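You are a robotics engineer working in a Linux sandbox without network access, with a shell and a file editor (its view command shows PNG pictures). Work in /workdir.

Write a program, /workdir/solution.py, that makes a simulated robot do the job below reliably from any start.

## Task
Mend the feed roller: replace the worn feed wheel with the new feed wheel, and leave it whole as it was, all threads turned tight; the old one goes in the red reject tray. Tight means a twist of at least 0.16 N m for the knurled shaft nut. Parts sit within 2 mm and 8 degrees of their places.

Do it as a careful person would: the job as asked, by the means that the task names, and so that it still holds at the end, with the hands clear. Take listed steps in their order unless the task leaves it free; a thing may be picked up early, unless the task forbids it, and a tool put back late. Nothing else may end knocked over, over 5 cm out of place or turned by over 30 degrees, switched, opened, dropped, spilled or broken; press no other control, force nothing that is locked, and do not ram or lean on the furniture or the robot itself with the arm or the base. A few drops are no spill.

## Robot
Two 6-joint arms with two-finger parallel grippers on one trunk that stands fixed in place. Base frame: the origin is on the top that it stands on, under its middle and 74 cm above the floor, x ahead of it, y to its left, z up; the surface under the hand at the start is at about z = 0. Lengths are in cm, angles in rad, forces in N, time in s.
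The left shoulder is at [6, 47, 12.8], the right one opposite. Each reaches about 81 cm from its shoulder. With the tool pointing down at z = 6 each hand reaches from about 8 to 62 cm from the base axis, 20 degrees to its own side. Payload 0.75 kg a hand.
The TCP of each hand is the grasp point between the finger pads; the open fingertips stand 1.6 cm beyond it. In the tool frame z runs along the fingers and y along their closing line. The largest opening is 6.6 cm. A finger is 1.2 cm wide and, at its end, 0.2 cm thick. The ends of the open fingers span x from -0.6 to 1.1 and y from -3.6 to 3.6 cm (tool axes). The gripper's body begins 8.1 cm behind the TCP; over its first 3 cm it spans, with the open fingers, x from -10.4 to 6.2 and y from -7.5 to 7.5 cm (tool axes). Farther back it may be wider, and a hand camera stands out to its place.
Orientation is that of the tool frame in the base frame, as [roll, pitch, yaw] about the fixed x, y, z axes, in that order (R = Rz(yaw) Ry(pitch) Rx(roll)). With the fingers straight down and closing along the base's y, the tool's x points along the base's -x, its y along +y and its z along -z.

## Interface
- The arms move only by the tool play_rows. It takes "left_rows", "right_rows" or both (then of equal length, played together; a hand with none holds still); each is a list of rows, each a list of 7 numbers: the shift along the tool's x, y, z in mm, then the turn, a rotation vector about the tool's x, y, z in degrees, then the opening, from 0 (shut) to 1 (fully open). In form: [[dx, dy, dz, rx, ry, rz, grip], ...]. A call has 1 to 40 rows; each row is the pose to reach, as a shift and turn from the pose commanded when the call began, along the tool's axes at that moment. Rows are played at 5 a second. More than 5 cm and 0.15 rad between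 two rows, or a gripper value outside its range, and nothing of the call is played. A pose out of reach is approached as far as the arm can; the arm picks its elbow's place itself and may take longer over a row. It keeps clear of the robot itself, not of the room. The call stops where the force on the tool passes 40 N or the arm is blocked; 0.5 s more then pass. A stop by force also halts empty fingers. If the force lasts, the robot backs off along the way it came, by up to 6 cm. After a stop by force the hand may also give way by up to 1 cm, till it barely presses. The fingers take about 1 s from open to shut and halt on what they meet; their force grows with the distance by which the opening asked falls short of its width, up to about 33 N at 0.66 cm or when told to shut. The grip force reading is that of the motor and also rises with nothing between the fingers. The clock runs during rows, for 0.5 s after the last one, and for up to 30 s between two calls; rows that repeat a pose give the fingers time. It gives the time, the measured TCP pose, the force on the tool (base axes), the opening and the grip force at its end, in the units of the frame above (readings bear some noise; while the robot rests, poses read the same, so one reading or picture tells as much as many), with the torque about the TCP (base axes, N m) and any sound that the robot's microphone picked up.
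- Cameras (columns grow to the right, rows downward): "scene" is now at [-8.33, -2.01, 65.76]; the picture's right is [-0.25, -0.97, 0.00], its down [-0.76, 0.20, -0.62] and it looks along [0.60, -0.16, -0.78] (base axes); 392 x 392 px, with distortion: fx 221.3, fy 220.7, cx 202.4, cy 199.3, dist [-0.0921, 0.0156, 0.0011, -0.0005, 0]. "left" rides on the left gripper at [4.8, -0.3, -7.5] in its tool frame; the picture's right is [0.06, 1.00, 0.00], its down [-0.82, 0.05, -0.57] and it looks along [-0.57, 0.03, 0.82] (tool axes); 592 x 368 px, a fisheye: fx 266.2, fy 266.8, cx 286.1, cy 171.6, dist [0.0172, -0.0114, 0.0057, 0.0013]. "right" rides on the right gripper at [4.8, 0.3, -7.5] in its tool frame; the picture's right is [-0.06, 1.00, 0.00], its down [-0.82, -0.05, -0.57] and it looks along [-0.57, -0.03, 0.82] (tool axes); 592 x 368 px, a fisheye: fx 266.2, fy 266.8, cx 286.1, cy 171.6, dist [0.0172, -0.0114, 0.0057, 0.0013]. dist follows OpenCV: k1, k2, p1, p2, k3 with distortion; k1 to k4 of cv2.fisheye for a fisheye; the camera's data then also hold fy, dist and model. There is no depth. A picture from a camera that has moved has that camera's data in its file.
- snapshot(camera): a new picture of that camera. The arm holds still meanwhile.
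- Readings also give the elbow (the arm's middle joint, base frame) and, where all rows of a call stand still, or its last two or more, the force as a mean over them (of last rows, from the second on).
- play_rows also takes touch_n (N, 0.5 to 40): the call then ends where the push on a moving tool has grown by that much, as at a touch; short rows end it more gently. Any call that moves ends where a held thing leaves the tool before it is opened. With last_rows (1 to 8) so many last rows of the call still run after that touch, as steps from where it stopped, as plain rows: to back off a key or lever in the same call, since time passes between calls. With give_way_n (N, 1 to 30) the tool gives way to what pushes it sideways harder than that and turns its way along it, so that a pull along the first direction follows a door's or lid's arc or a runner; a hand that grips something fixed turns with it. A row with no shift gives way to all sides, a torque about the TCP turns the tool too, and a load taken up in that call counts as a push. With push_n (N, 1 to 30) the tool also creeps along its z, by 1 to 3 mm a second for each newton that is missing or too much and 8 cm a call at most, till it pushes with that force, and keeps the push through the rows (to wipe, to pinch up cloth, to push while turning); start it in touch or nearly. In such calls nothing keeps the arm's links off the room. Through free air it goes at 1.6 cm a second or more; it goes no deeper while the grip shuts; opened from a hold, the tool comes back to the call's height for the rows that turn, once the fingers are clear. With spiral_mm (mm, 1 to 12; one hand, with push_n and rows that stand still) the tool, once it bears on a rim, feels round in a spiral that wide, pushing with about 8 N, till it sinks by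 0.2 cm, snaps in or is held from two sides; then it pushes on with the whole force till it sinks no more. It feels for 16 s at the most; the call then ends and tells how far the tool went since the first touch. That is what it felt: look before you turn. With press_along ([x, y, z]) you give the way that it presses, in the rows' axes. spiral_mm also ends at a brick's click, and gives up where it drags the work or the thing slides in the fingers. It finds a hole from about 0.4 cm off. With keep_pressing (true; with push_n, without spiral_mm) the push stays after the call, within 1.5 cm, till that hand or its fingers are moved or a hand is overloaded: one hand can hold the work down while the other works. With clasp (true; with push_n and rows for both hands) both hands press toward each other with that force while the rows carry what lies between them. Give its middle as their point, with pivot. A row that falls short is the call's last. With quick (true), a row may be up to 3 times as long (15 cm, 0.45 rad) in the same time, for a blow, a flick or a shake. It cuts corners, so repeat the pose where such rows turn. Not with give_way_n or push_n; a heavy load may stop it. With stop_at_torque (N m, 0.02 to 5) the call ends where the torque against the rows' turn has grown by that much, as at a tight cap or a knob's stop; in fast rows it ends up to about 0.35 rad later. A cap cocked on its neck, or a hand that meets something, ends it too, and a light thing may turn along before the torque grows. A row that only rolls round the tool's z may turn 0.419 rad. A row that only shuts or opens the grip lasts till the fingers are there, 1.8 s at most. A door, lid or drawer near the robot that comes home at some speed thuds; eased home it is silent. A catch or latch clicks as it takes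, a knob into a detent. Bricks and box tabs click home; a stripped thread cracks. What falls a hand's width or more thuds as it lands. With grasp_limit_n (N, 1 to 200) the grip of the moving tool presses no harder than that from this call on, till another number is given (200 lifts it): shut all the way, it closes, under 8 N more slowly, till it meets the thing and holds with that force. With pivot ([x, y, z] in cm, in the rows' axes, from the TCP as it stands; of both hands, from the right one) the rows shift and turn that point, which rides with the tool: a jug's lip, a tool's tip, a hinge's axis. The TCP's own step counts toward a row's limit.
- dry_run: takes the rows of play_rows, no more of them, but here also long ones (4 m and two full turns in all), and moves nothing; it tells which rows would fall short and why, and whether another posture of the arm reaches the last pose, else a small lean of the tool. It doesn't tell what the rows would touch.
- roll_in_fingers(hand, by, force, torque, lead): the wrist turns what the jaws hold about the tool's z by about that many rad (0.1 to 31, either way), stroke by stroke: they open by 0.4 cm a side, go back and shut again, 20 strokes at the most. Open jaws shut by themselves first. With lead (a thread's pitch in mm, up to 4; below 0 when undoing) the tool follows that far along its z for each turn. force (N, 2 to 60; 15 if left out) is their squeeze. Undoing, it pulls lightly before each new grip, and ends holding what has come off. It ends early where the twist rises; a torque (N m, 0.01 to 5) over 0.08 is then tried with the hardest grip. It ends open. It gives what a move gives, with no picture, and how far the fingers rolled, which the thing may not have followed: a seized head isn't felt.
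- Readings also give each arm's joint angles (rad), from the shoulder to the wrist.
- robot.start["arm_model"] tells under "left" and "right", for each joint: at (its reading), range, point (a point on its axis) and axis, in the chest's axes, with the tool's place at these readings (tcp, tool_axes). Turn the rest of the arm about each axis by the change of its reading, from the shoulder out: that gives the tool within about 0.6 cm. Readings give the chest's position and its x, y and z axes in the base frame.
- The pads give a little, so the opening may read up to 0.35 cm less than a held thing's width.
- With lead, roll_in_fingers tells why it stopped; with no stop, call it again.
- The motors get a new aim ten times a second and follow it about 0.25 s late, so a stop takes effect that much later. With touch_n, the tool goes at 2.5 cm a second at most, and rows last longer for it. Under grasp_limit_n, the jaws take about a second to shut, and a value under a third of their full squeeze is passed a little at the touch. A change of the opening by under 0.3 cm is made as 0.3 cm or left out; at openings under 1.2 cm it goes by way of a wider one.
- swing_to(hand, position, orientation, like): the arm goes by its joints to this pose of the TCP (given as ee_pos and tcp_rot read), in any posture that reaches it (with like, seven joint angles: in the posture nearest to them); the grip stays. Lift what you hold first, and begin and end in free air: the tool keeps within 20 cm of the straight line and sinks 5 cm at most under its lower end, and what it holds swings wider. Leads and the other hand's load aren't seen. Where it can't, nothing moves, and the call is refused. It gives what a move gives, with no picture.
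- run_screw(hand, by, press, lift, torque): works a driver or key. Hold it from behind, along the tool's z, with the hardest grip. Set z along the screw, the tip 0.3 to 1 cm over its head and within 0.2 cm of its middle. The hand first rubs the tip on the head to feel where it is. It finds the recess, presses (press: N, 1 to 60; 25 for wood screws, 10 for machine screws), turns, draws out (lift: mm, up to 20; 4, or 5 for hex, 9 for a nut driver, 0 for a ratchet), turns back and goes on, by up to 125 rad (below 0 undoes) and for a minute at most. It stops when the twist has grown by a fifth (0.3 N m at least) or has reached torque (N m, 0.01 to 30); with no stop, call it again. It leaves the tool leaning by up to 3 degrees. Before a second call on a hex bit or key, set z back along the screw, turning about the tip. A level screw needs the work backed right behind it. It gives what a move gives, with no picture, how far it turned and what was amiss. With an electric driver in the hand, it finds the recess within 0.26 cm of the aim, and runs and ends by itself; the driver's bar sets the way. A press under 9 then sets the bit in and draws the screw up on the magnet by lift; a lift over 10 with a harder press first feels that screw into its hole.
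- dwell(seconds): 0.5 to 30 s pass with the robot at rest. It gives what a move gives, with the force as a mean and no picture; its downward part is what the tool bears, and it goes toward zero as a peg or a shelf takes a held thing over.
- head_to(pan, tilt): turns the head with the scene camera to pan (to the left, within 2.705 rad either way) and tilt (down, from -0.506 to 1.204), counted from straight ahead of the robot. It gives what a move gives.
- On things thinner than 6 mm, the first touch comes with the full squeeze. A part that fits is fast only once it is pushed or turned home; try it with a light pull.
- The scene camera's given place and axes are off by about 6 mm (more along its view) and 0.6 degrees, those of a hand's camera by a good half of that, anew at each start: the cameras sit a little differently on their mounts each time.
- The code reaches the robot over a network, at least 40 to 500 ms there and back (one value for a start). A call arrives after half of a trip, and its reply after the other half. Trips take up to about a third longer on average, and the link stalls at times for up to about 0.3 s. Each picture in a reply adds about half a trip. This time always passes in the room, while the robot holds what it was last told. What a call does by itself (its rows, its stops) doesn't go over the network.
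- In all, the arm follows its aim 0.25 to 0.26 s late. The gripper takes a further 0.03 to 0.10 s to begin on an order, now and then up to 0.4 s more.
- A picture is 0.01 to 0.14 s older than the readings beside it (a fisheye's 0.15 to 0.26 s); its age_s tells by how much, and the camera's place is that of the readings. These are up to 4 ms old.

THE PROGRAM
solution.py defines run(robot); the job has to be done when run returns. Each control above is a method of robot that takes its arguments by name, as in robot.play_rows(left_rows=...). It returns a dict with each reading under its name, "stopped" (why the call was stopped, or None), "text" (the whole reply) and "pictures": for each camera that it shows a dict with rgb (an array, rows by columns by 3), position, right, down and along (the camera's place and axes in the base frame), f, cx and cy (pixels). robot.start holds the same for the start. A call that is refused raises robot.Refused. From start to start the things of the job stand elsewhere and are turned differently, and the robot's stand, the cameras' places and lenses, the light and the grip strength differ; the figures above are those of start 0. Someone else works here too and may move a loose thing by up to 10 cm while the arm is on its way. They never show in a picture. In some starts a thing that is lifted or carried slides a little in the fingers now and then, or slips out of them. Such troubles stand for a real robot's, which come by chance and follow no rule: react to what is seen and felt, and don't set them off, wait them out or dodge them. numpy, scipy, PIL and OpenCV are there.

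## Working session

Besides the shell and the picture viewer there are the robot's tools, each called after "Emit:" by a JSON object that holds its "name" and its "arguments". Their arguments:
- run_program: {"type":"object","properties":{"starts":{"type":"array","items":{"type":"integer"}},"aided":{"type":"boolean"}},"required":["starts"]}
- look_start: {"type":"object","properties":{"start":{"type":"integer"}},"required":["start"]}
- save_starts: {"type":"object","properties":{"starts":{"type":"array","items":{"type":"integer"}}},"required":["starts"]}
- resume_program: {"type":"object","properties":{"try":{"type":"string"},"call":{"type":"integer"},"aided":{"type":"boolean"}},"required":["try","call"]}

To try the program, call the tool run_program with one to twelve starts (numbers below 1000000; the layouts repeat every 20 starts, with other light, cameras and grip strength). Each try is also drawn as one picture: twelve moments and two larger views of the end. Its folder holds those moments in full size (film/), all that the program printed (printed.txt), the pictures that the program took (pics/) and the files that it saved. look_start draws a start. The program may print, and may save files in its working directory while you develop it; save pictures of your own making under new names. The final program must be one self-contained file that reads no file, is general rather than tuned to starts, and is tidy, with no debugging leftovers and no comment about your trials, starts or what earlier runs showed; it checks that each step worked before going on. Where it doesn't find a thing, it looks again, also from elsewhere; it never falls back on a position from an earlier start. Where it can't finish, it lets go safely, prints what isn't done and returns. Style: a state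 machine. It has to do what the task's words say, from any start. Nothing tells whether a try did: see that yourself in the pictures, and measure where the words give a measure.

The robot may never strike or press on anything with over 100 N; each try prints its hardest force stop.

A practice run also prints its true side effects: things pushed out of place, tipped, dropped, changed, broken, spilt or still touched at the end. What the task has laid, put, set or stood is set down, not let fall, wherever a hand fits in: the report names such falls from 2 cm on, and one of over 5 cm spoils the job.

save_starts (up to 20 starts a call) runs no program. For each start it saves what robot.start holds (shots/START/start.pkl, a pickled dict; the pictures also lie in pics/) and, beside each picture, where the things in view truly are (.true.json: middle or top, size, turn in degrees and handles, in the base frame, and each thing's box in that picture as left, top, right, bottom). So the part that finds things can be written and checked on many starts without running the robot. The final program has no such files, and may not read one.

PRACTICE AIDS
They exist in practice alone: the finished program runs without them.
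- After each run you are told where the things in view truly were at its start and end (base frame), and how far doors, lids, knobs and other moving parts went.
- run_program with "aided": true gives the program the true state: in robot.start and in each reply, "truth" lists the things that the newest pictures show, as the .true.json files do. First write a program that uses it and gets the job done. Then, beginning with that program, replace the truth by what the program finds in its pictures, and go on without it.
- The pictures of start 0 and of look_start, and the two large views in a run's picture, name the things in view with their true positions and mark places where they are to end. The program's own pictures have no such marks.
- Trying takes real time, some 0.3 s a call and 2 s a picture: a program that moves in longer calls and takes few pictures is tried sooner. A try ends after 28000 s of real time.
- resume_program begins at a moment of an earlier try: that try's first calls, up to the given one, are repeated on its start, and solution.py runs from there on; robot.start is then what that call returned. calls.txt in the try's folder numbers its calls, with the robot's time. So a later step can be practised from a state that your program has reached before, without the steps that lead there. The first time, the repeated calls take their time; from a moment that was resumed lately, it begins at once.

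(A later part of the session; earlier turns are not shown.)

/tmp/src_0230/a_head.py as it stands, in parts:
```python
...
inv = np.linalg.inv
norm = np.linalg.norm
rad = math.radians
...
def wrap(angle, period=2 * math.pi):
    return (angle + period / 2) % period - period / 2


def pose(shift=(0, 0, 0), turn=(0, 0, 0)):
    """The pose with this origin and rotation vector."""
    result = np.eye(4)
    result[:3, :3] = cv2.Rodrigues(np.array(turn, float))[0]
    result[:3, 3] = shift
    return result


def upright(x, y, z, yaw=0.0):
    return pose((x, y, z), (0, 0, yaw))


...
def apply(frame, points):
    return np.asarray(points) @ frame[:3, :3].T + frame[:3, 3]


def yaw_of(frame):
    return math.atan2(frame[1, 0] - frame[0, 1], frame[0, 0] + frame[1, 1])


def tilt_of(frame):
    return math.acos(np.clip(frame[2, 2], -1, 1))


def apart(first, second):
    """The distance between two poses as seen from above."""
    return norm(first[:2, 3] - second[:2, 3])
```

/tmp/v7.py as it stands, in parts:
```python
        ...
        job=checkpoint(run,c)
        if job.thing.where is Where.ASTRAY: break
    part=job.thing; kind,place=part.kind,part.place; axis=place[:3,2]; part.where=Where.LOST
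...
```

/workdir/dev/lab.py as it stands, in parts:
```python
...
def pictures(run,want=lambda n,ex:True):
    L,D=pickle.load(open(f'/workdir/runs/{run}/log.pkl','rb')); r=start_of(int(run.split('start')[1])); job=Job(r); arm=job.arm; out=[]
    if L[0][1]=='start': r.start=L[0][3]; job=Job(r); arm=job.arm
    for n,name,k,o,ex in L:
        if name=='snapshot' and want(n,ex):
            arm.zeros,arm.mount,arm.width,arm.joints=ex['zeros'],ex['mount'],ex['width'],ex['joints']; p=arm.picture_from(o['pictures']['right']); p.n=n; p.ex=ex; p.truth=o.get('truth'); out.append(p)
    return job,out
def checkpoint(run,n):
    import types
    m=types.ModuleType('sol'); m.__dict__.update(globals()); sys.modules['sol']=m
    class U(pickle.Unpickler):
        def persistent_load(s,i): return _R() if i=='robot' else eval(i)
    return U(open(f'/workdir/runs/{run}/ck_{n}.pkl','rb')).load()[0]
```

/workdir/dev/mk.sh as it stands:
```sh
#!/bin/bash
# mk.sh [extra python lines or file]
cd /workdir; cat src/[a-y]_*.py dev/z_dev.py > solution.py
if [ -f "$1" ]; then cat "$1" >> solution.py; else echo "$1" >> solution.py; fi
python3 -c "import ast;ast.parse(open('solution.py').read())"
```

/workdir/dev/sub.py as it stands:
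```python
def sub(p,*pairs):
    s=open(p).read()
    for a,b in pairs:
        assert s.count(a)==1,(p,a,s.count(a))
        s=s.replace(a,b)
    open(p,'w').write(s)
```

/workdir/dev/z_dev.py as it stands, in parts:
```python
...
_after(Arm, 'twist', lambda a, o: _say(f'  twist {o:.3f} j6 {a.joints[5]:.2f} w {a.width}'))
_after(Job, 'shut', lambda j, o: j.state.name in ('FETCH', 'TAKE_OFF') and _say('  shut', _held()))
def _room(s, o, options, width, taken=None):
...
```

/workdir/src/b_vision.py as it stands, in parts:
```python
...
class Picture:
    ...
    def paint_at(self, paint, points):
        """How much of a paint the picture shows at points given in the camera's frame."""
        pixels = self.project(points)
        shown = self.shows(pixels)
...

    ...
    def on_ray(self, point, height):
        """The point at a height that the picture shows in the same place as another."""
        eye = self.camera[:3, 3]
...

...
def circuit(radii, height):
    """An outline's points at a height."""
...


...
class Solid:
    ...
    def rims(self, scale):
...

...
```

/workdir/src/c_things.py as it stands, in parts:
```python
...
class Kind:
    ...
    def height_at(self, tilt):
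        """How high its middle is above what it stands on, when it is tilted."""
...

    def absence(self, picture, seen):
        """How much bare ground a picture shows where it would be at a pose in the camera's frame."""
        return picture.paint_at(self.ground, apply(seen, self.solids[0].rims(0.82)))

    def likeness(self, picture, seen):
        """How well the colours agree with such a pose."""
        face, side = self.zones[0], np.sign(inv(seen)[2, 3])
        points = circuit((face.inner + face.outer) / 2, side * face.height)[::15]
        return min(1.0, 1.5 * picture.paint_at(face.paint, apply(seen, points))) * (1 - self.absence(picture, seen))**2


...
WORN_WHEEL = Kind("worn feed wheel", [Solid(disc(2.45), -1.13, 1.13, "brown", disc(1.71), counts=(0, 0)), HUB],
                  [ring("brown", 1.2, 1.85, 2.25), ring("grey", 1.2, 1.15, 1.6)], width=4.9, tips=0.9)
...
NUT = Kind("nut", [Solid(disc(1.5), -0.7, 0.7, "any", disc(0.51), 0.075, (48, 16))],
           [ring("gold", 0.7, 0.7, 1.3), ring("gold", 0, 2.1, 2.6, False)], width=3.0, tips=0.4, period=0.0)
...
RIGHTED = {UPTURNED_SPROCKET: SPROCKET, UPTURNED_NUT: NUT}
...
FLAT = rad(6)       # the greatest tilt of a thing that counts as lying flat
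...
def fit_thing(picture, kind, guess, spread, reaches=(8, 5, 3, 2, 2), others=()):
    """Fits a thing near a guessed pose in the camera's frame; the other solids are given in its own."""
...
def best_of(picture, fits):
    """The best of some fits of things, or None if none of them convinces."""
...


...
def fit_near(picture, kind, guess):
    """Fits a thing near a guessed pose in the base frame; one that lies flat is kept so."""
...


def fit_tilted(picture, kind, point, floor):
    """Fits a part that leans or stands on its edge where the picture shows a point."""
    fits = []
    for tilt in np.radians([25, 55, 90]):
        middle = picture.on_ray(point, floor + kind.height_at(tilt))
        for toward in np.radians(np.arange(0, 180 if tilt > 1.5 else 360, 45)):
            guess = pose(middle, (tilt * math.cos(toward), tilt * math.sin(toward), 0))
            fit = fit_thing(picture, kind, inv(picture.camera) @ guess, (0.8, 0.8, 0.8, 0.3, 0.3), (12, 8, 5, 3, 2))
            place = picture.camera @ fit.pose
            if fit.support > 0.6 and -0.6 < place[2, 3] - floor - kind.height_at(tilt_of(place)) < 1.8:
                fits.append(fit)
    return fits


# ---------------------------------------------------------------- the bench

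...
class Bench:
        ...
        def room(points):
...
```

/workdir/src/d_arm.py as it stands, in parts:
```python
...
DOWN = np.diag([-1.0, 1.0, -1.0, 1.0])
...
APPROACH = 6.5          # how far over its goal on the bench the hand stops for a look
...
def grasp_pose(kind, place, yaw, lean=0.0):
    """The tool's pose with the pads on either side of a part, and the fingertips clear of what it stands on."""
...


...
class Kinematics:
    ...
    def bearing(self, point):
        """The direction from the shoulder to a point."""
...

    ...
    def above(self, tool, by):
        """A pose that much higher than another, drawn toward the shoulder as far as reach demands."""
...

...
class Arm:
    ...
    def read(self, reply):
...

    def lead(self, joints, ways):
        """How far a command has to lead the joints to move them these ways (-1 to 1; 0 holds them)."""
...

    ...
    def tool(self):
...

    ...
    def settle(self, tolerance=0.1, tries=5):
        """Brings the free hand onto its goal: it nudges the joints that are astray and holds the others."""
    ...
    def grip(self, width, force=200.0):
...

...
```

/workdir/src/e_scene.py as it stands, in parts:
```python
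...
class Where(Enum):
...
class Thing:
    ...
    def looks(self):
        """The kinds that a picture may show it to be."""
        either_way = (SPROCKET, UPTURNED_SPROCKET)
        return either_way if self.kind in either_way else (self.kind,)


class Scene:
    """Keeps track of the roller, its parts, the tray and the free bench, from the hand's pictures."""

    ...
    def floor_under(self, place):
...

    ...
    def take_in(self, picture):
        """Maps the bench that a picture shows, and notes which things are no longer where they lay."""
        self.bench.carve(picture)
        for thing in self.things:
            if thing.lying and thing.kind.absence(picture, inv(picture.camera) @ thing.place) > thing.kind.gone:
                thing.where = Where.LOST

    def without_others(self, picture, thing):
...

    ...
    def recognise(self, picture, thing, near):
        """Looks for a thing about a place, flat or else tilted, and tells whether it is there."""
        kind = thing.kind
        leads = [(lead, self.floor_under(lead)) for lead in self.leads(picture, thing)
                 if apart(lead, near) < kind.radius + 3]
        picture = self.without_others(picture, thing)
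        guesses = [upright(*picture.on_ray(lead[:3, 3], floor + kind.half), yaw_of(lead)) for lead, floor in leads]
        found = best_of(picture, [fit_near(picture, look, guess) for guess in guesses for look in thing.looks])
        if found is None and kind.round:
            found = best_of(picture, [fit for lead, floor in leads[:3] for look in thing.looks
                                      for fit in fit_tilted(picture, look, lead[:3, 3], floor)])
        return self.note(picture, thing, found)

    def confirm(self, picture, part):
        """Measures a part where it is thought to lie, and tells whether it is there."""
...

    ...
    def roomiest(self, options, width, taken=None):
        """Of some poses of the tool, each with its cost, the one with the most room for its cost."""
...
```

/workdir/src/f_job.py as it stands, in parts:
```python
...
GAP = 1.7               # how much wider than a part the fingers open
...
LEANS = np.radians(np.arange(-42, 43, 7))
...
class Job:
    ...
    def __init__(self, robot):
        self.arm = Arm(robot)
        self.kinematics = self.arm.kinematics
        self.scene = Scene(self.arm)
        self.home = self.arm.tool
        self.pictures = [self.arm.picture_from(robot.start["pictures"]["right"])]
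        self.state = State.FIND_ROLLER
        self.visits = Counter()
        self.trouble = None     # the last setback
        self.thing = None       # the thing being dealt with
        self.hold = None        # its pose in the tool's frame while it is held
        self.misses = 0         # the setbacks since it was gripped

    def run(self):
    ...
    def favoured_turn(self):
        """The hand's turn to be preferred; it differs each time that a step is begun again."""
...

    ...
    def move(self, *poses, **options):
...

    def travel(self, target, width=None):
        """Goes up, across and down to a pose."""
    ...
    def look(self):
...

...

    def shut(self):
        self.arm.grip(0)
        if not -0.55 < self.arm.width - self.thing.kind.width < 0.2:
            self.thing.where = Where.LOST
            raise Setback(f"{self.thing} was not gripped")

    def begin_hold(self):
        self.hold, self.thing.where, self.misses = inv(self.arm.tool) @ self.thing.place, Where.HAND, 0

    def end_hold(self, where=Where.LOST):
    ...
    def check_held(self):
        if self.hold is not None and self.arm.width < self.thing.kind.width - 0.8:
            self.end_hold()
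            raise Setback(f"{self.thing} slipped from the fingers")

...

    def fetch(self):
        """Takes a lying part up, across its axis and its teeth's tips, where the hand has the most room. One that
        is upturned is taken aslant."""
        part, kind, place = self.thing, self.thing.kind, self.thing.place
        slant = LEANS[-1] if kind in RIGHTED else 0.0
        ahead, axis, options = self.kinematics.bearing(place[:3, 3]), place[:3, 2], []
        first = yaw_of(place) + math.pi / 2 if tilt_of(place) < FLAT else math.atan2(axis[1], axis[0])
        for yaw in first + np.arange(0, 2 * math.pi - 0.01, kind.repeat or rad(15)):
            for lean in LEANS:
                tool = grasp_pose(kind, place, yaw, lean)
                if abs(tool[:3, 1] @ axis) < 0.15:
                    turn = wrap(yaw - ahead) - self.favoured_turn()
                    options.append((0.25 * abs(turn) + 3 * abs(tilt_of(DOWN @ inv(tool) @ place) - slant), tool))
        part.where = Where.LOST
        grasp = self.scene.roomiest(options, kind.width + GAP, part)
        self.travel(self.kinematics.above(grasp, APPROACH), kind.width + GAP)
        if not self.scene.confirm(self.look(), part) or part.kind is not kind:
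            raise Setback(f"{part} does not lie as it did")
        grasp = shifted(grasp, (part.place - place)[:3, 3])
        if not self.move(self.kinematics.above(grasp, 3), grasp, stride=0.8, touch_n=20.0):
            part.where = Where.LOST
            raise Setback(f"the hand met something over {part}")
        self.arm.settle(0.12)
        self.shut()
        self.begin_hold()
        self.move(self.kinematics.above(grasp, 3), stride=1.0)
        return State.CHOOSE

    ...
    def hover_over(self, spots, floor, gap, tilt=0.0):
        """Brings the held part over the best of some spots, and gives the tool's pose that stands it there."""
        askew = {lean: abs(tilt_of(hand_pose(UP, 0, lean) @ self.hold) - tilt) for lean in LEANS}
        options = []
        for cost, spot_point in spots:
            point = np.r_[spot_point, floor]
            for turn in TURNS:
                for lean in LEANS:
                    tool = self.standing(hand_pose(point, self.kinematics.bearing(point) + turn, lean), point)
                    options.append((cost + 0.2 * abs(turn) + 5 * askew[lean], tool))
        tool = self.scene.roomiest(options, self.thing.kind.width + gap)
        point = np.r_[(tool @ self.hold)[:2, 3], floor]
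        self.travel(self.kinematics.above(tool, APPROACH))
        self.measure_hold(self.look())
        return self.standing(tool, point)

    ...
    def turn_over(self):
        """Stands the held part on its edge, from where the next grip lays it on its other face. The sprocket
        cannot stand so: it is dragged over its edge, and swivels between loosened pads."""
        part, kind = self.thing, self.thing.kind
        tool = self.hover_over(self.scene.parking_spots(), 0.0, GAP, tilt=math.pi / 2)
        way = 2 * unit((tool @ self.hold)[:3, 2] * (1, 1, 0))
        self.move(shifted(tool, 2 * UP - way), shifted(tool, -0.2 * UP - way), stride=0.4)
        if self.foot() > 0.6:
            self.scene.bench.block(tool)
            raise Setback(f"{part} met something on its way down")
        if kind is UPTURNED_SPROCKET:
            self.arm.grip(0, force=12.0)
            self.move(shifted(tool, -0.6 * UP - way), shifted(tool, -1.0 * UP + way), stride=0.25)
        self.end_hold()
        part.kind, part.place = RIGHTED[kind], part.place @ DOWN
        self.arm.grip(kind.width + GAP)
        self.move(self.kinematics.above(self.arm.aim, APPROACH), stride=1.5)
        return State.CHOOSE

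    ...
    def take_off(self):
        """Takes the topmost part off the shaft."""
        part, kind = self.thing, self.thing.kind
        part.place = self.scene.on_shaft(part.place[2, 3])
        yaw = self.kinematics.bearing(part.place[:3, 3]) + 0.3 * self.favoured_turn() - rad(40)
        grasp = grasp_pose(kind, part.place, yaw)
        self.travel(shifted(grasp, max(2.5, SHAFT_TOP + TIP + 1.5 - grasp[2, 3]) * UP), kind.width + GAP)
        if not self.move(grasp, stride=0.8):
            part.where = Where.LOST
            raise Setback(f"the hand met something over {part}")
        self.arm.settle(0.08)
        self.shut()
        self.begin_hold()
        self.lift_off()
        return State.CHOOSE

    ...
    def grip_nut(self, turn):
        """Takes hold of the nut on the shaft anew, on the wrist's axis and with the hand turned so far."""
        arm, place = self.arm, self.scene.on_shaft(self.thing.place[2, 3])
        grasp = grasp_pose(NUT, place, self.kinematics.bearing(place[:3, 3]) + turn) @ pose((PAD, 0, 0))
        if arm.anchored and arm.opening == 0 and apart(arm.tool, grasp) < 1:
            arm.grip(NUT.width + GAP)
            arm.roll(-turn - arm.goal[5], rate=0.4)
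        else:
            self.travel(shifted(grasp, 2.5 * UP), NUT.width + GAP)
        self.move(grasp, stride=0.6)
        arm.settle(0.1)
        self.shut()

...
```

View /tmp/a.png

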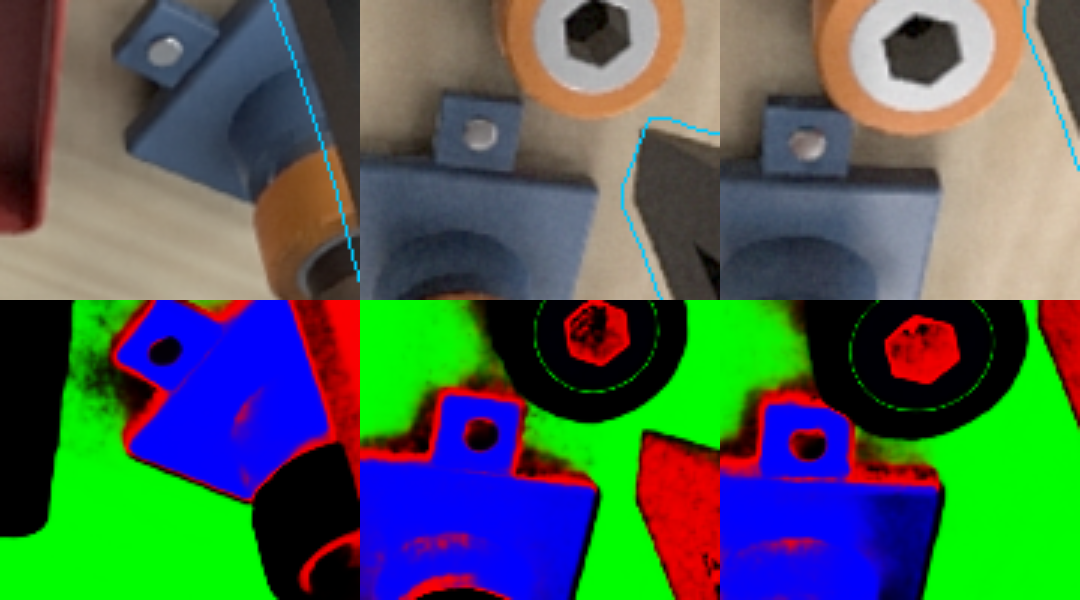

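```bash
cd /workdir && sed -i 's/if job.thing.where is Where.ASTRAY: break/if tilt_of(job.thing.place)>1.2: break/' /tmp/v7.py && python /tmp/v7.py
```

```text
038_start45 160 [ 17.287 -34.324   1.459] axis -54.7521875556016
0  h h h h h h h h h h h h h
1  + + + + + + h R R R R R R
2  h h h h h h h h h h h h h
3  R R R R R R h h R R R R R
038_start46 198 [32.992  1.622  1.102] axis -1.135146053569208
0  R R R R h h h h h h h h h
1  R R R R R h h h h + + h h
2  h h h h h h h h h R R R R
3  h h h + + + + + R R R R R
038_start43 225 [23.363  8.519  1.55 ] axis -14.075069526655101
0  R R R h h h h h h h h h h
1  R R R R R R h h h h + R R
2  h h h h h h h h h h R R R
3  R R R R R R R R R R R R R
038_start41 186 [ 16.92  -49.752   1.344] axis 73.27982648019035
0  h h R R R R R R R R R R R
1  R R R R R R R R R R R R R
2  R R R R R R R R R R R h h
3  h h h h h R R R R R R R R
```

```bash
cd /workdir && cat > /tmp/e1.py <<'E'
exec(open('/workdir/dev/sub.py').read())
sub('/workdir/src/c_things.py',
('''        return picture.paint_at(self.ground, apply(seen, self.solids[0].rims(0.82)))
''','''        body = self.solids[0]
        points = circuit(0.82 * body.outline, (body.bottom + body.top) / 2)[::10]
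        return picture.paint_at(self.ground, apply(seen, points))
'''),
('''side * face.height)[::15]''','''0.8 * side * face.height)[::15]'''))
E
python /tmp/e1.py; cat > dev/tilts.py <<'E'
exec(open('/workdir/dev/lab.py').read())
import re
from multiprocessing import Pool
def one(run):
    run=run.split('/')[-1]; out=[]
    cks=sorted(int(re.findall(r'ck_(\d+)',f)[0]) for f in glob.glob(f'/workdir/runs/{run}/ck_*.pkl'))
    _,P=pictures(run,lambda n,ex:ex['state']=='SEARCH' and ex['part']!='reject tray'); seen=[]
    for p in P:
        job=checkpoint(run,max(c for c in cks if c<p.n)); sc=job.scene
        th=[t for t in sc.things if t.where is Where.LOST and t.kind.name==p.ex['part']]
        if not th: continue
        th=th[0]; kind=th.kind; key={'nut':'shaft nut','worn feed wheel':'worn'}.get(kind.name,kind.name)
        base=np.array([t['centre'] for t in p.truth if 'centre' in t and abs(t['centre'][2]-5.6)<.1 and 'wheel' in t['name']] or [[np.nan]*3])[0]
        for t in p.truth:
            if key in t['name'] and 'centre' in t and t['centre'][2]<3 and (kind is WORN_WHEEL or 'worn' not in t['name']):
                c=np.array(t['centre']); c=c if np.isnan(base[0]) else apply(sc.roller,c-base*(1,1,0)); near=upright(*c)
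                if apart(near,p.tool)>9 or any(o is not th and o.lying and apart(o.place,near)<2 for o in sc.things): continue
                if any(norm(c-a)<1 and norm(p.tool[:3,3]-b)<2 for a,b in seen): continue
                seen.append((c,p.tool[:3,3]))
                leads=[(l,sc.floor_under(l)) for l in sc.leads(p,th) if apart(l,near)<kind.radius+3]; q=sc.without_others(p,th)
                flat=[fit_near(q,look,upright(*q.on_ray(l[:3,3],f+kind.half),yaw_of(l))) for l,f in leads for look in th.looks]
                til=[fit for l,f in leads[:3] for look in th.looks for fit in fit_tilted(q,look,l[:3,3],f)]
                def d(fs):
                    f=best_of(q,fs)
                    return '-' if f is None else f"{f.support:.2f}/{f.count}/L{f.kind.likeness(q,f.pose):.2f}/t{math.degrees(tilt_of(q.camera@f.pose)):.0f}/e{norm((q.camera@f.pose)[:3,3]-c):.1f}"
                out.append((min(t['tilt'],180-t['tilt']),f"{run[1:3]}_{run[9:]}:{p.n} {kind.name[:7]} T{t['tilt']} z{p.tool[2,3]:.0f} flat {d(flat)} tilted {d(til)}"))
    return out
R=sum(Pool(2).map(one,[r for a in sys.argv[1:] for r in sorted(glob.glob(f'/workdir/runs/{a}_*'))],1),[])
pickle.dump(R,open('/tmp/tilts.pkl','wb'))
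for t,r in sorted(R,key=lambda r:-r[0]):
    if t>6 or 'tilted -' not in r or 'flat -' in r: print(r)
print(len(R))
E
time python dev/tilts.py 037 038
```

```text
38_43:155 nut T90 z11 flat 0.48/21/L1.00/t0/e0.9 tilted 1.00/50/L1.00/t22/e0.4
38_43:162 nut T90 z11 flat - tilted 0.77/40/L1.00/t61/e0.2
38_43:170 nut T90 z11 flat - tilted 0.90/45/L0.88/t84/e0.2
38_43:176 nut T90 z11 flat - tilted 0.94/46/L1.00/t89/e0.2
38_43:217 nut T90 z11 flat - tilted 0.85/45/L1.00/t85/e0.3
38_43:225 nut T90 z11 flat - tilted 1.00/52/L1.00/t90/e0.1
38_43:229 nut T90 z11 flat - tilted 0.94/47/L1.00/t41/e0.4
38_45:148 nut T90 z24 flat 0.63/24/L0.51/t0/e0.8 tilted 0.97/31/L1.00/t90/e0.4
38_45:156 nut T90 z11 flat - tilted 0.96/25/L1.00/t89/e0.2
38_46:182 spacer T90 z15 flat - tilted 0.95/18/L0.62/t90/e0.1
38_46:195 spacer T90 z11 flat - tilted 0.97/32/L0.67/t89/e0.2
38_46:198 spacer T90 z11 flat - tilted 1.00/36/L0.58/t89/e0.4
38_46:207 spacer T90 z11 flat - tilted 1.00/50/L0.69/t90/e0.2
38_48:190 spacer T90 z11 flat - tilted -
38_48:193 spacer T90 z23 flat - tilted 0.95/41/L0.52/t91/e0.3
38_48:215 spacer T90 z11 flat - tilted 0.76/22/L0.58/t89/e0.2
38_48:256 spacer T90 z11 flat - tilted 0.82/14/L0.60/t97/e0.2
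38_48:259 spacer T90 z24 flat - tilted 0.61/33/L0.58/t90/e0.1
38_48:288 spacer T90 z11 flat - tilted 0.94/16/L0.75/t93/e0.2
38_48:645 spacer T90 z19 flat - tilted 0.69/31/L0.98/t90/e0.4
38_48:717 spacer T90 z15 flat - tilted 0.98/51/L0.98/t89/e0.3
38_47:201 bearing T148 z15 flat 0.83/35/L0.67/t0/e0.8 tilted 0.96/43/L0.67/t18/e0.5
38_47:204 bearing T148 z23 flat 0.88/46/L0.84/t0/e0.8 tilted 0.91/52/L0.83/t22/e0.5
38_47:208 bearing T148 z11 flat 0.67/38/L0.31/t0/e0.8 tilted 0.93/54/L0.39/t33/e0.7
38_47:299 bearing T28 z11 flat - tilted 0.92/77/L0.80/t25/e0.0
37_21:46 feed wh T0 z11 flat 0.92/80/L0.96/t0/e0.1 tilted 0.94/83/L0.96/t2/e0.1
37_21:92 nut T180 z20 flat 0.91/40/L1.00/t0/e0.1 tilted 0.95/42/L1.00/t12/e0.2
37_21:96 nut T180 z15 flat 0.96/44/L1.00/t0/e0.1 tilted 0.91/43/L1.00/t2/e0.3
37_21:99 nut T180 z24 flat 0.89/33/L1.00/t0/e0.1 tilted 0.91/40/L1.00/t17/e0.1
37_21:102 nut T180 z11 flat 0.91/42/L1.00/t0/e0.1 tilted 0.93/43/L1.00/t3/e0.2
37_22:45 feed wh T0 z11 flat 0.93/81/L0.96/t0/e0.1 tilted 0.94/83/L0.96/t2/e0.1
37_23:45 feed wh T0 z19 flat 0.88/74/L0.95/t0/e0.0 tilted 0.95/80/L0.94/t2/e0.1
37_23:93 nut T180 z20 flat 1.00/37/L1.00/t0/e0.1 tilted 0.84/32/L1.00/t24/e0.8
37_23:97 nut T180 z15 flat 0.91/42/L1.00/t0/e0.1 tilted 0.73/35/L1.00/t24/e0.1
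37_24:44 feed wh T0 z24 flat 0.89/71/L0.93/t0/e0.0 tilted 0.94/75/L0.93/t2/e0.2
37_24:95 nut T0 z11 flat 0.82/41/L1.00/t0/e0.1 tilted 0.90/43/L1.00/t6/e0.3
37_25:44 feed wh T0 z11 flat 0.93/81/L0.96/t0/e0.1 tilted 0.94/83/L0.96/t2/e0.1
37_25:105 nut T180 z11 flat 0.82/37/L1.00/t0/e0.1 tilted 0.88/42/L1.00/t5/e0.1
37_26:43 feed wh T0 z11 flat 0.91/79/L0.96/t0/e0.2 tilted 0.95/84/L0.96/t2/e0.2
37_26:97 nut T180 z23 flat 0.77/34/L1.00/t0/e0.1 tilted 0.89/42/L1.00/t55/e0.7
37_27:45 feed wh T0 z11 flat 0.91/79/L0.95/t0/e0.1 tilted 0.92/80/L0.95/t1/e0.1
37_27:151 bearing T0 z15 flat 0.95/80/L0.94/t0/e0.1 tilted 0.99/83/L0.94/t6/e0.4
37_27:180 bearing T0 z11 flat 0.93/78/L0.95/t0/e0.2 tilted 0.99/83/L0.95/t4/e0.3
37_28:44 feed wh T0 z15 flat 0.91/78/L0.93/t0/e0.1 tilted 0.97/83/L0.94/t2/e0.1
37_28:105 sprocke T0 z11 flat 0.88/103/L0.86/t0/e0.2 tilted 0.92/105/L0.86/t1/e0.3
37_28:121 bearing T0 z15 flat 0.94/79/L0.94/t0/e0.1 tilted 0.98/82/L0.94/t1/e0.1
37_29:45 feed wh T0 z24 flat 0.95/76/L0.94/t0/e0.1 tilted 0.93/80/L0.95/t4/e0.2
37_29:94 nut T180 z20 flat 0.91/43/L1.00/t0/e0.1 tilted 0.89/42/L1.00/t57/e0.4
37_29:98 nut T180 z15 flat 0.82/37/L1.00/t0/e0.1 tilted 0.84/38/L1.00/t13/e0.3
37_29:101 nut T180 z24 flat 0.84/31/L1.00/t0/e0.0 tilted 0.98/41/L1.00/t15/e0.3
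37_29:105 nut T180 z11 flat 0.98/45/L1.00/t0/e0.1 tilted 1.00/48/L1.00/t3/e0.1
37_29:141 nut T0 z23 flat 0.81/17/L1.00/t0/e0.0 tilted 1.00/22/L1.00/t94/e0.9
37_29:144 nut T0 z23 flat - tilted -
37_29:155 nut T0 z23 flat 0.74/28/L1.00/t0/e0.0 tilted 0.77/36/L1.00/t50/e1.1
37_29:168 nut T0 z23 flat 0.92/34/L1.00/t0/e0.1 tilted 0.96/46/L1.00/t59/e0.6
37_29:171 nut T0 z24 flat 0.91/20/L1.00/t0/e0.1 tilted 1.00/26/L1.00/t104/e1.0
37_29:178 nut T0 z23 flat 0.95/35/L1.00/t0/e0.0 tilted 0.92/33/L1.00/t21/e0.2
37_30:45 feed wh T0 z11 flat 0.97/85/L0.95/t0/e0.1 tilted 0.98/85/L0.95/t1/e0.1
37_30:218 spacer T180 z11 flat 0.78/38/L0.98/t0/e0.2 tilted 0.75/41/L0.98/t16/e0.3
38_41:48 feed wh T0 z11 flat 0.91/79/L0.95/t0/e0.1 tilted 0.95/83/L0.95/t2/e0.1
38_42:45 feed wh T0 z11 flat 0.93/82/L0.95/t0/e0.1 tilted 0.94/82/L0.95/t2/e0.1
38_42:134 bearing T0 z24 flat 0.70/53/L0.94/t0/e0.0 tilted 0.79/59/L0.95/t31/e0.3
38_42:141 bearing T0 z19 flat 0.96/81/L0.93/t0/e0.1 tilted 0.96/81/L0.93/t3/e0.1
38_43:44 feed wh T0 z24 flat 0.94/75/L0.90/t0/e0.0 tilted 0.95/76/L0.90/t4/e0.3
38_44:45 feed wh T0 z19 flat 0.97/74/L0.95/t0/e0.0 tilted 0.97/77/L0.95/t1/e0.0
38_44:94 nut T0 z20 flat 0.77/37/L1.00/t0/e0.1 tilted 0.77/37/L1.00/t55/e0.4
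38_44:98 nut T0 z11 flat 0.88/42/L1.00/t0/e0.0 tilted 0.96/44/L1.00/t3/e0.1
38_44:133 nut T0 z11 flat 0.91/42/L1.00/t0/e0.1 tilted 1.00/44/L1.00/t2/e0.2
38_44:188 nut T180 z11 flat 0.84/43/L1.00/t0/e0.1 tilted 0.96/44/L1.00/t3/e0.3
38_45:46 feed wh T0 z11 flat 0.92/80/L0.96/t0/e0.1 tilted 0.93/82/L0.96/t2/e0.1
38_45:117 nut T0 z32 flat 0.80/28/L1.00/t0/e0.2 tilted 0.93/43/L1.00/t40/e1.0
38_45:121 nut T0 z11 flat 0.80/39/L1.00/t0/e0.2 tilted 0.91/42/L1.00/t6/e0.3
38_46:43 feed wh T0 z11 flat 0.91/80/L0.95/t0/e0.2 tilted 0.93/81/L0.95/t1/e0.2
38_47:45 feed wh T0 z11 flat 0.91/78/L0.96/t0/e0.2 tilted 0.93/81/L0.95/t2/e0.2
38_47:156 bearing T0 z20 flat 0.93/78/L0.93/t0/e0.1 tilted 1.00/84/L0.94/t13/e0.2
38_47:160 bearing T0 z15 flat 0.98/82/L0.95/t0/e0.1 tilted 0.99/83/L0.95/t10/e0.3
38_47:186 feed wh T0 z11 flat 0.93/81/L0.96/t0/e0.1 tilted 0.92/81/L0.95/t1/e0.1
38_47:249 bearing T180 z20 flat 0.98/80/L0.94/t0/e0.1 tilted 1.00/82/L0.94/t10/e0.4
38_47:253 bearing T180 z15 flat 0.92/77/L0.93/t0/e0.1 tilted 0.96/81/L0.93/t3/e0.4
38_47:256 bearing T180 z24 flat 0.94/75/L0.94/t0/e0.0 tilted 0.96/77/L0.95/t19/e0.5
38_47:259 bearing T180 z11 flat 0.95/80/L0.96/t0/e0.1 tilted 1.00/84/L0.96/t4/e0.2
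38_48:41 feed wh T0 z15 flat 0.82/58/L0.94/t0/e0.1 tilted 0.84/58/L0.94/t2/e0.2
38_48:163 spacer T0 z11 flat 0.81/47/L0.99/t0/e0.1 tilted 0.84/47/L0.99/t3/e0.3
38_48:444 spacer T180 z11 flat 0.82/46/L0.99/t0/e0.2 tilted 0.82/47/L0.99/t2/e0.2
84
real	0m29.682s
user	0m52.612s
sys	0m4.070s
```

```bash
cd /workdir && cat > /tmp/e1.py <<'E'
exec(open('/workdir/dev/sub.py').read())
s=open('/workdir/src/c_things.py').read(); a=s.index('def fit_tilted'); b=s.index('# ---------------------------------------------------------------- the bench')
open('/workdir/src/c_things.py','w').write(s[:a]+'''def fit_tilted(picture, kind, point, floor, tilt):
    """Fits a part that leans by about a tilt, or stands on its edge, where the picture shows a point."""
    middle, on_edge, fits = picture.on_ray(point, floor + kind.height_at(tilt)), tilt > rad(80), []
    for toward in np.radians(np.arange(0, 180, 22.5) if on_edge else np.arange(0, 360, 45)):
        guess = inv(picture.camera) @ upright(*middle, toward) @ pose(turn=(tilt, 0, 0))
        fit = fit_thing(picture, kind, guess, (0.8, 0.8, 0.8, 0.015 if on_edge else 0.3, 0.3), (12, 8, 5, 3, 2))
        place = picture.camera @ fit.pose
        if fit.support > 0.6 and -0.6 < place[2, 3] - floor - kind.height_at(tilt_of(place)) < (0.6 if on_edge else 1.8):
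            fits.append(fit)
    return fits


'''+s[b:])
sub('/workdir/src/c_things.py',
('''        if fit.support > 0.6 and -0.6 < place[2, 3] - floor - kind.height_at(tilt_of(place)) < (0.6 if on_edge else 1.8):
''','''        gap = place[2, 3] - kind.height_at(tilt_of(place)) - floor
        if fit.support > 0.6 and -0.6 < gap < (0.6 if on_edge else 1.8):
'''))
sub('/workdir/src/e_scene.py',
('''        """Looks for a thing about a place, flat or else tilted, and tells whether it is there."""''',
 '''        """Looks for a thing about a place: flat, or else on its edge or leaning. Tells whether it is there."""'''),
('''        if found is None and kind.round:
            found = best_of(picture, [fit for lead, floor in leads[:3] for look in thing.looks
                                      for fit in fit_tilted(picture, look, lead[:3, 3], floor)])
''','''        for tilts in ([90], [25, 55]):
            if kind.round and (found is None or found.support < 0.68):
                fits = [fit for lead, floor in leads[:3] for look in thing.looks for tilt in tilts
                        for fit in fit_tilted(picture, look, lead[:3, 3], floor, rad(tilt))]
                found = best_of(picture, fits) or found
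'''))
sub('/workdir/src/f_job.py',
('''        self.misses = 0         # the setbacks since it was gripped
''','''        self.span = 0.0         # the fingers' opening as they gripped it
        self.misses = 0         # the setbacks since then
'''),
('''    def shut(self):
        self.arm.grip(0)
        if not -0.55 < self.arm.width - self.thing.kind.width < 0.2:
''','''    def shut(self, width):
        self.arm.grip(0)
        if not -0.55 < self.arm.width - width < 0.2:
'''),
('''        self.hold, self.thing.where, self.misses = inv(self.arm.tool) @ self.thing.place, Where.HAND, 0
''','''        self.hold, self.span, self.misses = inv(self.arm.tool) @ self.thing.place, self.arm.width, 0
        self.thing.where = Where.HAND
'''),
('''self.arm.width < self.thing.kind.width - 0.8:''','''self.arm.width < self.span - 0.65:'''),
('''    def fetch(self):
        """Takes a lying part up, across its axis and its teeth's tips, where the hand has the most room. One that
        is upturned is taken aslant."""
        part, kind, place = self.thing, self.thing.kind, self.thing.place
        slant = LEANS[-1] if kind in RIGHTED else 0.0
        ahead, axis, options = self.kinematics.bearing(place[:3, 3]), place[:3, 2], []
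        first = yaw_of(place) + math.pi / 2 if tilt_of(place) < FLAT else math.atan2(axis[1], axis[0])
        for yaw in first + np.arange(0, 2 * math.pi - 0.01, kind.repeat or rad(15)):
            for lean in LEANS:
                tool = grasp_pose(kind, place, yaw, lean)
                if abs(tool[:3, 1] @ axis) < 0.15:
                    turn = wrap(yaw - ahead) - self.favoured_turn()
                    options.append((0.25 * abs(turn) + 3 * abs(tilt_of(DOWN @ inv(tool) @ place) - slant), tool))
        part.where = Where.LOST
        grasp = self.scene.roomiest(options, kind.width + GAP, part)
        self.travel(self.kinematics.above(grasp, APPROACH), kind.width + GAP)
''','''    def grasp_for(self, part):
        """The grasp of a lying part with the most room, and its width: across the part and its teeth's tips, or
        else by its faces. One that is upturned is taken aslant."""
        kind, place = part.kind, part.place
        slant = LEANS[-1] if kind in RIGHTED else 0.0
        ahead, axis, across, by_faces = self.kinematics.bearing(place[:3, 3]), place[:3, 2], [], []
        first = yaw_of(place) + math.pi / 2 if tilt_of(place) < FLAT else math.atan2(axis[1], axis[0])
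        for yaw in first + np.arange(0, 2 * math.pi - 0.01, kind.repeat or rad(15)):
            cost = 0.25 * abs(wrap(yaw - ahead) - self.favoured_turn())
            for lean in LEANS:
                tool = grasp_pose(kind, place, yaw, lean)
                if abs(tool[:3, 1] @ axis) < 0.15:
                    across.append((cost + 3 * abs(tilt_of(DOWN @ inv(tool) @ place) - slant), tool))
                elif abs(tool[:3, 1] @ axis) > 0.97:
                    by_faces.append((cost + abs(lean), tool))
        try:
            return self.scene.roomiest(across, kind.width + GAP, part), kind.width
        except Setback:
            return self.scene.roomiest(by_faces, 2 * kind.half + GAP, part), 2 * kind.half

    def fetch(self):
        """Takes a lying part up from the bench."""
        part, kind, place = self.thing, self.thing.kind, self.thing.place
        part.where = Where.LOST
        grasp, width = self.grasp_for(part)
        self.travel(self.kinematics.above(grasp, APPROACH), width + GAP)
'''),
('''        self.arm.settle(0.12)
        self.shut()''','''        self.arm.settle(0.12)
        self.shut(width)'''),
('''        self.arm.settle(0.08)
        self.shut()''','''        self.arm.settle(0.08)
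        self.shut(kind.width)'''),
('''        arm.settle(0.1)
        self.shut()''','''        arm.settle(0.1)
        self.shut(NUT.width)'''),
('''(cost + 0.2 * abs(turn) + 5 * askew[lean], tool))
        tool = self.scene.roomiest(options, self.thing.kind.width + gap)''','''(cost + 0.2 * abs(turn) + 0.1 * abs(lean) + 5 * askew[lean], tool))
        tool = self.scene.roomiest(options, self.span + gap)'''),
('''        self.arm.grip(kind.width + GAP)
        self.move(self.kinematics.above(self.arm.aim, APPROACH), stride=1.5)''','''        self.arm.grip(self.span + GAP)
        self.move(self.kinematics.above(self.arm.aim, APPROACH), stride=1.5)'''))
sub('/workdir/dev/z_dev.py',('''lambda j, o: j.state.name in ('FETCH', 'TAKE_OFF')''','''lambda j, o, w: j.state.name in ('FETCH', 'TAKE_OFF')'''))
s=open('/workdir/dev/tilts.py').read(); a=s.index("                leads=[("); b=s.index("    return out")
open('/workdir/dev/tilts.py','w').write(s[:a]+'''                ok=sc.recognise(p,th,near); tt=min(t['tilt'],180-t['tilt']); gt=math.degrees(tilt_of(th.place)); gt=min(gt,180-gt); e=norm(th.place[:3,3]-c)
                out.append((tt,not ok or abs(gt-tt)>7 or e>0.5,f"{run[1:3]}_{run[9:]}:{p.n} {kind.name[:7]} T{t['tilt']} z{p.tool[2,3]:.0f} "+(f"t{gt:.0f} e{e:.1f} axis {math.degrees(math.atan2(th.place[1,2],th.place[0,2]))%180:.0f}" if ok else 'NONE')))
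    return out
R=sum(Pool(2).map(one,[r for a in sys.argv[1:] for r in sorted(glob.glob(f'/workdir/runs/{a}_*'))],1),[])
for t,bad,r in sorted(R,key=lambda r:-r[0]):
    if t>6 or bad: print(r,'<<' if bad else '')
print(len(R))
''')
E
python /tmp/e1.py;  time python dev/tilts.py 037 038 | paste - - | column -t -s$'\t'
```

```text
bash: column: command not found

real	0m21.435s
user	0m33.925s
sys	0m4.727s
```

```bash
cd /workdir && python dev/tilts.py 037 038 | paste - -
```

```text
38_43:155 nut T90 z11 t90 e0.1 axis 11 	38_43:162 nut T90 z11 t90 e0.2 axis 10 
38_43:170 nut T90 z11 t90 e0.5 axis 9 	38_43:176 nut T90 z11 t90 e0.1 axis 9 
38_43:217 nut T90 z11 t85 e0.3 axis 165 	38_43:225 nut T90 z11 t90 e0.1 axis 166 
38_43:229 nut T90 z11 t90 e0.2 axis 167 	38_45:148 nut T90 z24 t90 e0.4 axis 127 
38_45:156 nut T90 z11 t90 e0.5 axis 124 <<	38_46:182 spacer T90 z15 t90 e0.1 axis 178 
38_46:195 spacer T90 z11 t90 e0.2 axis 178 	38_46:198 spacer T90 z11 t90 e0.4 axis 178 
38_46:207 spacer T90 z11 t90 e0.2 axis 179 	38_48:190 spacer T90 z11 NONE <<
38_48:193 spacer T90 z23 t90 e0.5 axis 68 <<	38_48:215 spacer T90 z11 t90 e0.3 axis 70 
38_48:256 spacer T90 z11 NONE <<	38_48:259 spacer T90 z24 t76 e0.3 axis 72 <<
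38_48:288 spacer T90 z11 NONE <<	38_48:645 spacer T90 z19 t90 e0.3 axis 117 
38_48:717 spacer T90 z15 t90 e0.4 axis 118 	38_47:201 bearing T148 z15 t0 e0.8 axis 0 <<
38_47:204 bearing T148 z23 t0 e0.8 axis 0 <<	38_47:208 bearing T148 z11 t24 e0.1 axis 10 <<
38_47:299 bearing T28 z11 t25 e0.0 axis 47 	37_29:144 nut T0 z23 NONE <<
84	
```

```bash
cd /workdir && cat > /tmp/e1.py <<'E'
exec(open('/workdir/dev/sub.py').read())
sub('/workdir/src/c_things.py',
('''    middle, on_edge, fits = picture.on_ray(point, floor + kind.height_at(tilt)), tilt > rad(80), []
''','''    middle, on_edge, fits = picture.on_ray(point, floor + kind.height_at(tilt)), tilt > rad(80), []
    spread = (0.8, 0.1, 0.8, 0.015, 0.3) if on_edge else (0.8, 0.8, 0.8, 0.3, 0.3)
'''),
('''(0.8, 0.8, 0.8, 0.015 if on_edge else 0.3, 0.3), (12''','''spread, (12'''),
('''        gap = place[2, 3] - kind.height_at(tilt_of(place)) - floor
        if fit.support > 0.6 and -0.6 < gap < (0.6 if on_edge else 1.8):
''','''        if fit.support > 0.6 and -0.6 < place[2, 3] - floor - kind.height_at(tilt_of(place)) < 1.8:
'''))
E
python /tmp/e1.py; python dev/tilts.py 038 | paste - - -; ls runs/038_start46 runs/038_start45 runs/038_start43 | grep ck_ | tr '\n' ' '; grep -n "snapshot" runs/038_start46/calls.txt | sed -n '38,46p' | cut -c1-80;  tail -1 runs/038_start46/calls.txt | cut -c1-80; dev/mk.sh "RESUME=('038_start46',195)"
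```

```text
38_43:155 nut T90 z11 t90 e0.0 axis 11 	38_43:162 nut T90 z11 t90 e0.1 axis 9 	38_43:170 nut T90 z11 t90 e0.3 axis 9 
38_43:176 nut T90 z11 t90 e0.1 axis 10 	38_43:217 nut T90 z11 t85 e0.3 axis 165 	38_43:225 nut T90 z11 t90 e0.1 axis 166 
38_43:229 nut T90 z11 t90 e0.1 axis 167 	38_45:148 nut T90 z24 t90 e0.2 axis 126 	38_45:156 nut T90 z11 t90 e0.2 axis 124 
38_46:182 spacer T90 z15 t90 e0.2 axis 178 	38_46:195 spacer T90 z11 t90 e0.2 axis 178 	38_46:198 spacer T90 z11 t90 e0.1 axis 179 
38_46:207 spacer T90 z11 t90 e0.1 axis 1 	38_48:190 spacer T90 z11 NONE <<	38_48:193 spacer T90 z23 t90 e0.1 axis 66 
38_48:215 spacer T90 z11 t75 e0.4 axis 67 <<	38_48:256 spacer T90 z11 NONE <<	38_48:259 spacer T90 z24 t76 e0.3 axis 72 <<
38_48:288 spacer T90 z11 NONE <<	38_48:645 spacer T90 z19 t90 e0.1 axis 116 	38_48:717 spacer T90 z15 t90 e0.1 axis 117 
38_47:201 bearing T148 z15 t0 e0.8 axis 0 <<	38_47:204 bearing T148 z23 t0 e0.8 axis 0 <<	38_47:208 bearing T148 z11 t24 e0.1 axis 10 <<
38_47:299 bearing T28 z11 t25 e0.0 axis 47 	50	
ck_120.pkl ck_133.pkl ck_135.pkl ck_158.pkl ck_162.pkl ck_166.pkl ck_170.pkl ck_173.pkl ck_176.pkl ck_184.pkl ck_201.pkl ck_203.pkl ck_217.pkl ck_220.pkl ck_225.pkl ck_229.pkl ck_236.pkl ck_240.pkl ck_243.pkl ck_251.pkl ck_254.pkl ck_38.pkl ck_41.pkl ck_44.pkl ck_85.pkl ck_87.pkl ck_129.pkl ck_131.pkl ck_152.pkl ck_156.pkl ck_160.pkl ck_164.pkl ck_168.pkl ck_173.pkl ck_176.pkl ck_179.pkl ck_38.pkl ck_42.pkl ck_46.pkl ck_88.pkl ck_90.pkl ck_108.pkl ck_116.pkl ck_120.pkl ck_127.pkl ck_137.pkl ck_144.pkl ck_154.pkl ck_159.pkl ck_161.pkl ck_195.pkl ck_198.pkl ck_202.pkl ck_207.pkl ck_210.pkl ck_213.pkl ck_217.pkl ck_221.pkl ck_37.pkl ck_40.pkl ck_43.pkl ck_85.pkl ck_94.pkl ck_98.pkl 221:221 409.7 s snapshot
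222 415.3 s play_rows
```

Emit:
{"name": "resume_program", "arguments": {"try": "038_start46", "call": 195, "aided": true}}

```text
start 46: the program ran to its end; ended at 480 s after 56 calls; force stops 0; side effects: none; picture: runs/039_start46/film.png
truly, at the start (base frame, cm): feed wheel middle [39.6, -14.5, 5.6], turned -90.0 degrees; wheel spacer middle [39.6, -14.5, 7.6], turned -90.0 degrees; feed wheel middle [34.6, -3.1, 1.2], turned 138.0 degrees; wheel spacer middle [39.6, -14.5, 11.6], turned -90.0 degrees; feed wheel middle [39.6, -14.5, 13.6], turned -90.0 degrees; chain sprocket middle [39.6, -14.5, 16.8], turned -90.0 degrees; knurled shaft nut middle [39.6, -14.5, 18.3], turned -90.0 degrees; worn feed wheel middle [39.6, -14.5, 9.6], turned -90.0 degrees; red reject tray top [42.2, -29.9, 0.4], turned -166.0 degrees; rail thumb nut middle [28.6, 41.5, 2.7], turned -90.0 degrees; terminal rail middle [34.1, 39.0, 3.1], turned -90.0 degrees; rail thumb nut middle [28.6, 36.5, 2.7], turned -90.0 degrees; housing end plate middle [40.6, 39.0, 3.4], turned -90.0 degrees; housing parts board middle [35.1, 39.0, 1.3], turned -90.0 degrees; cable grommet middle [23.9, 34.0, 2.7], turned -90.0 degrees; housing end plate middle [46.1, 39.0, 3.4], turned -90.0 degrees
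truly, at the end (base frame, cm): feed wheel middle [39.6, -14.5, 5.6], turned -90.0 degrees; wheel spacer middle [39.6, -14.5, 7.6], turned -90.0 degrees; feed wheel middle [34.6, -3.1, 1.2], turned 138.0 degrees; wheel spacer middle [33.4, 1.4, 1.4], turned -91.0 degrees; feed wheel middle [24.3, -4.1, 1.2], turned -27.0 degrees; ball bearing middle [22.3, -20.2, 0.6], turned -53.0 degrees; chain sprocket middle [28.2, -26.1, 0.8], turned -51.0 degrees; knurled shaft nut middle [26.1, -12.1, 0.7], turned -26.0 degrees; worn feed wheel middle [39.6, -14.5, 9.6], turned -90.0 degrees; red reject tray top [42.2, -29.9, 0.4], turned -166.0 degrees; rail thumb nut middle [28.6, 41.5, 2.7], turned -90.0 degrees; terminal rail middle [34.1, 39.0, 3.1], turned -90.0 degrees; rail thumb nut middle [28.6, 36.5, 2.7], turned -90.0 degrees; housing end plate middle [40.6, 39.0, 3.4], turned -90.0 degrees; cable grommet middle [23.9, 34.0, 2.7], turned -90.0 degrees; housing parts board middle [35.1, 39.0, 1.3], turned -90.0 degrees
truly, parts that move: housing front flange turns from 0 (shut) to 110 (open) degrees: -0 at the start, -0 to -0 on the way, -0 at the end; housing rear flange turns from 0 (shut) to 110 (open) degrees: -0 at the start, -0 to -0 on the way, -0 at the end
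Not done: the feed wheel is not home on the shaft; the spacer is not home on the shaft; the feed wheel is not home on the shaft; the bearing is not home on the shaft; the sprocket is not home on the shaft; the nut is not home on the shaft; the worn wheel is not in the reject tray. Last setback: the spacer does not lie as it did.
calls 251 t=480.3 real=103
  202:FETCH:the spacer does not lie as it did
  209:FETCH:the spacer does not lie as it did
  221:FETCH:the spacer does not lie as it did
  229:FETCH:the spacer does not lie as it did
  237:FETCH:the spacer does not lie as it did
  244:FETCH:the spacer does not lie as it did
  250:FETCH:the spacer does not lie as it did
```

```bash
cd /workdir && d=$(ls -d runs/039*); head -40 $d/dev.txt | grep -v sight | cut -c1-190
```

```text
195 == SEARCH the spacer t=349.0 real=0
195   plan [36.24 -3.62 11.  ] turn 66 lean 0 cost 1.53 room 2.00
198   absence the bearing 0.33 err [ 0.05  0.12 -0.05] yawerr -3.4 ttilt 0
198   fits ['spacer 0.25/10/0.18/L0.19', 'spacer 0.22/10/0.18/L0.19'] NONE
198   fits ['spacer 0.96/27/0.82/L0.58', 'spacer 0.96/27/0.82/L0.59'] [-6.23 15.9   1.48] yaw 90.1 tilt 90.0 err [-0.03  0.    0.08] yawerr -28.9 ttilt 90
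198 == FETCH the spacer t=355.6 real=6
198   plan [33.11  1.35  2.25] turn 29 lean 21 cost 0.54 room 0.42
202   fits ['spacer 0.00/0/0.00/L0.46'] NONE
202 !! SETBACK the spacer does not lie as it did
202 == SEARCH the spacer t=363.1 real=12
202   plan [30.18 -3.8  11.  ] turn 0 lean 0 cost 1.85 room 2.00
206   fits ['spacer 0.25/13/0.23/L0.30', 'spacer 0.05/2/0.04/L0.24'] NONE
206   fits ['spacer 0.90/28/0.78/L0.71', 'spacer 0.86/24/0.73/L0.73'] [-6.27 15.85  1.48] yaw 87.8 tilt 89.9 err [-0.07 -0.05  0.08] yawerr 28.8 ttilt 90
206 == FETCH the spacer t=370.1 real=18
206   plan [33.06  1.18  2.28] turn -153 lean 0 cost 0.36 room 0.45
209   fits ['spacer 0.00/0/0.00/L0.96'] NONE
209 !! SETBACK the spacer does not lie as it did
209 == SEARCH the spacer t=380.5 real=26
209   plan [37.94 -0.19 11.  ] turn 125 lean 0 cost 1.78 room 2.00
217   fits ['spacer 0.39/22/0.39/L0.83', 'spacer 0.09/4/0.07/L0.39'] NONE
217   fits ['spacer 0.98/47/0.94/L0.59', 'spacer 0.98/46/0.94/L0.60'] [-6.3  15.86  1.45] yaw 90.7 tilt 90.2 err [-0.1  -0.04  0.05] yawerr -28.3 ttilt 90
217 == FETCH the spacer t=398.8 real=40
217   plan [33.04  1.31  2.22] turn 30 lean 21 cost 0.85 room 0.42
221   fits ['spacer 0.00/0/0.00/L0.46'] NONE
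221 !! SETBACK the spacer does not lie as it did
221 == SEARCH the spacer t=408.3 real=47
221   plan [30.11 -3.85 11.  ] turn 0 lean 0 cost 2.21 room 2.00
224   fits ['spacer 0.25/13/0.23/L0.33', 'spacer 0.05/2/0.04/L0.32'] NONE
224   fits ['spacer 0.94/29/0.81/L0.74', 'spacer 0.93/27/0.79/L0.76'] [-6.28 15.84  1.48] yaw 87.5 tilt 90.0 err [-0.08 -0.06  0.08] yawerr 28.5 ttilt 90
224 == FETCH the spacer t=414.3 real=52
224   plan [33.05  1.16  2.28] turn -153 lean 0 cost 0.06 room 0.45
229   fits ['spacer 0.00/0/0.00/L0.95'] NONE
229 !! SETBACK the spacer does not lie as it did
229 == SEARCH the spacer t=426.9 real=61
229   plan [30.13 -3.87 11.  ] turn 0 lean 0 cost 1.48 room 2.00
233   fits ['spacer 0.23/12/0.21/L0.31', 'spacer 0.09/3/0.05/L0.15'] NONE
233   fits ['spacer 0.93/28/0.78/L0.72', 'spacer 0.93/28/0.78/L0.71'] [-6.29 15.84  1.48] yaw 87.5 tilt 89.9 err [-0.09 -0.06  0.08] yawerr 28.5 ttilt 90
233 == FETCH the spacer t=437.6 real=69
233   plan [33.05  1.29  2.24] turn 27 lean 21 cost 0.48 room 0.41
237   fits ['spacer 0.00/0/0.00/L0.42'] NONE
```

```bash
cd /workdir && cat > /tmp/e1.py <<'E'
exec(open('/workdir/dev/sub.py').read())
sub('/workdir/src/e_scene.py',
('''        return either_way if self.kind in either_way else (self.kind,)
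''','''        return either_way if self.kind in either_way else (self.kind,)

    def gone_in(self, picture):
        return self.kind.absence(picture, inv(picture.camera) @ self.place) > self.kind.gone
'''),
('''thing.lying and thing.kind.absence(picture, inv(picture.camera) @ thing.place) > thing.kind.gone:''','''thing.lying and thing.gone_in(picture):'''))
sub('/workdir/src/f_job.py',
('''        if not self.scene.confirm(self.look(), part) or part.kind is not kind:
''','''        picture, edge_on = self.look(), width != kind.width
        if part.gone_in(picture) if edge_on else not self.scene.confirm(picture, part) or part.kind is not kind:
'''))
E
python /tmp/e1.py; dev/mk.sh "RESUME=('038_start46',195)"
```

```text
(no output)
```

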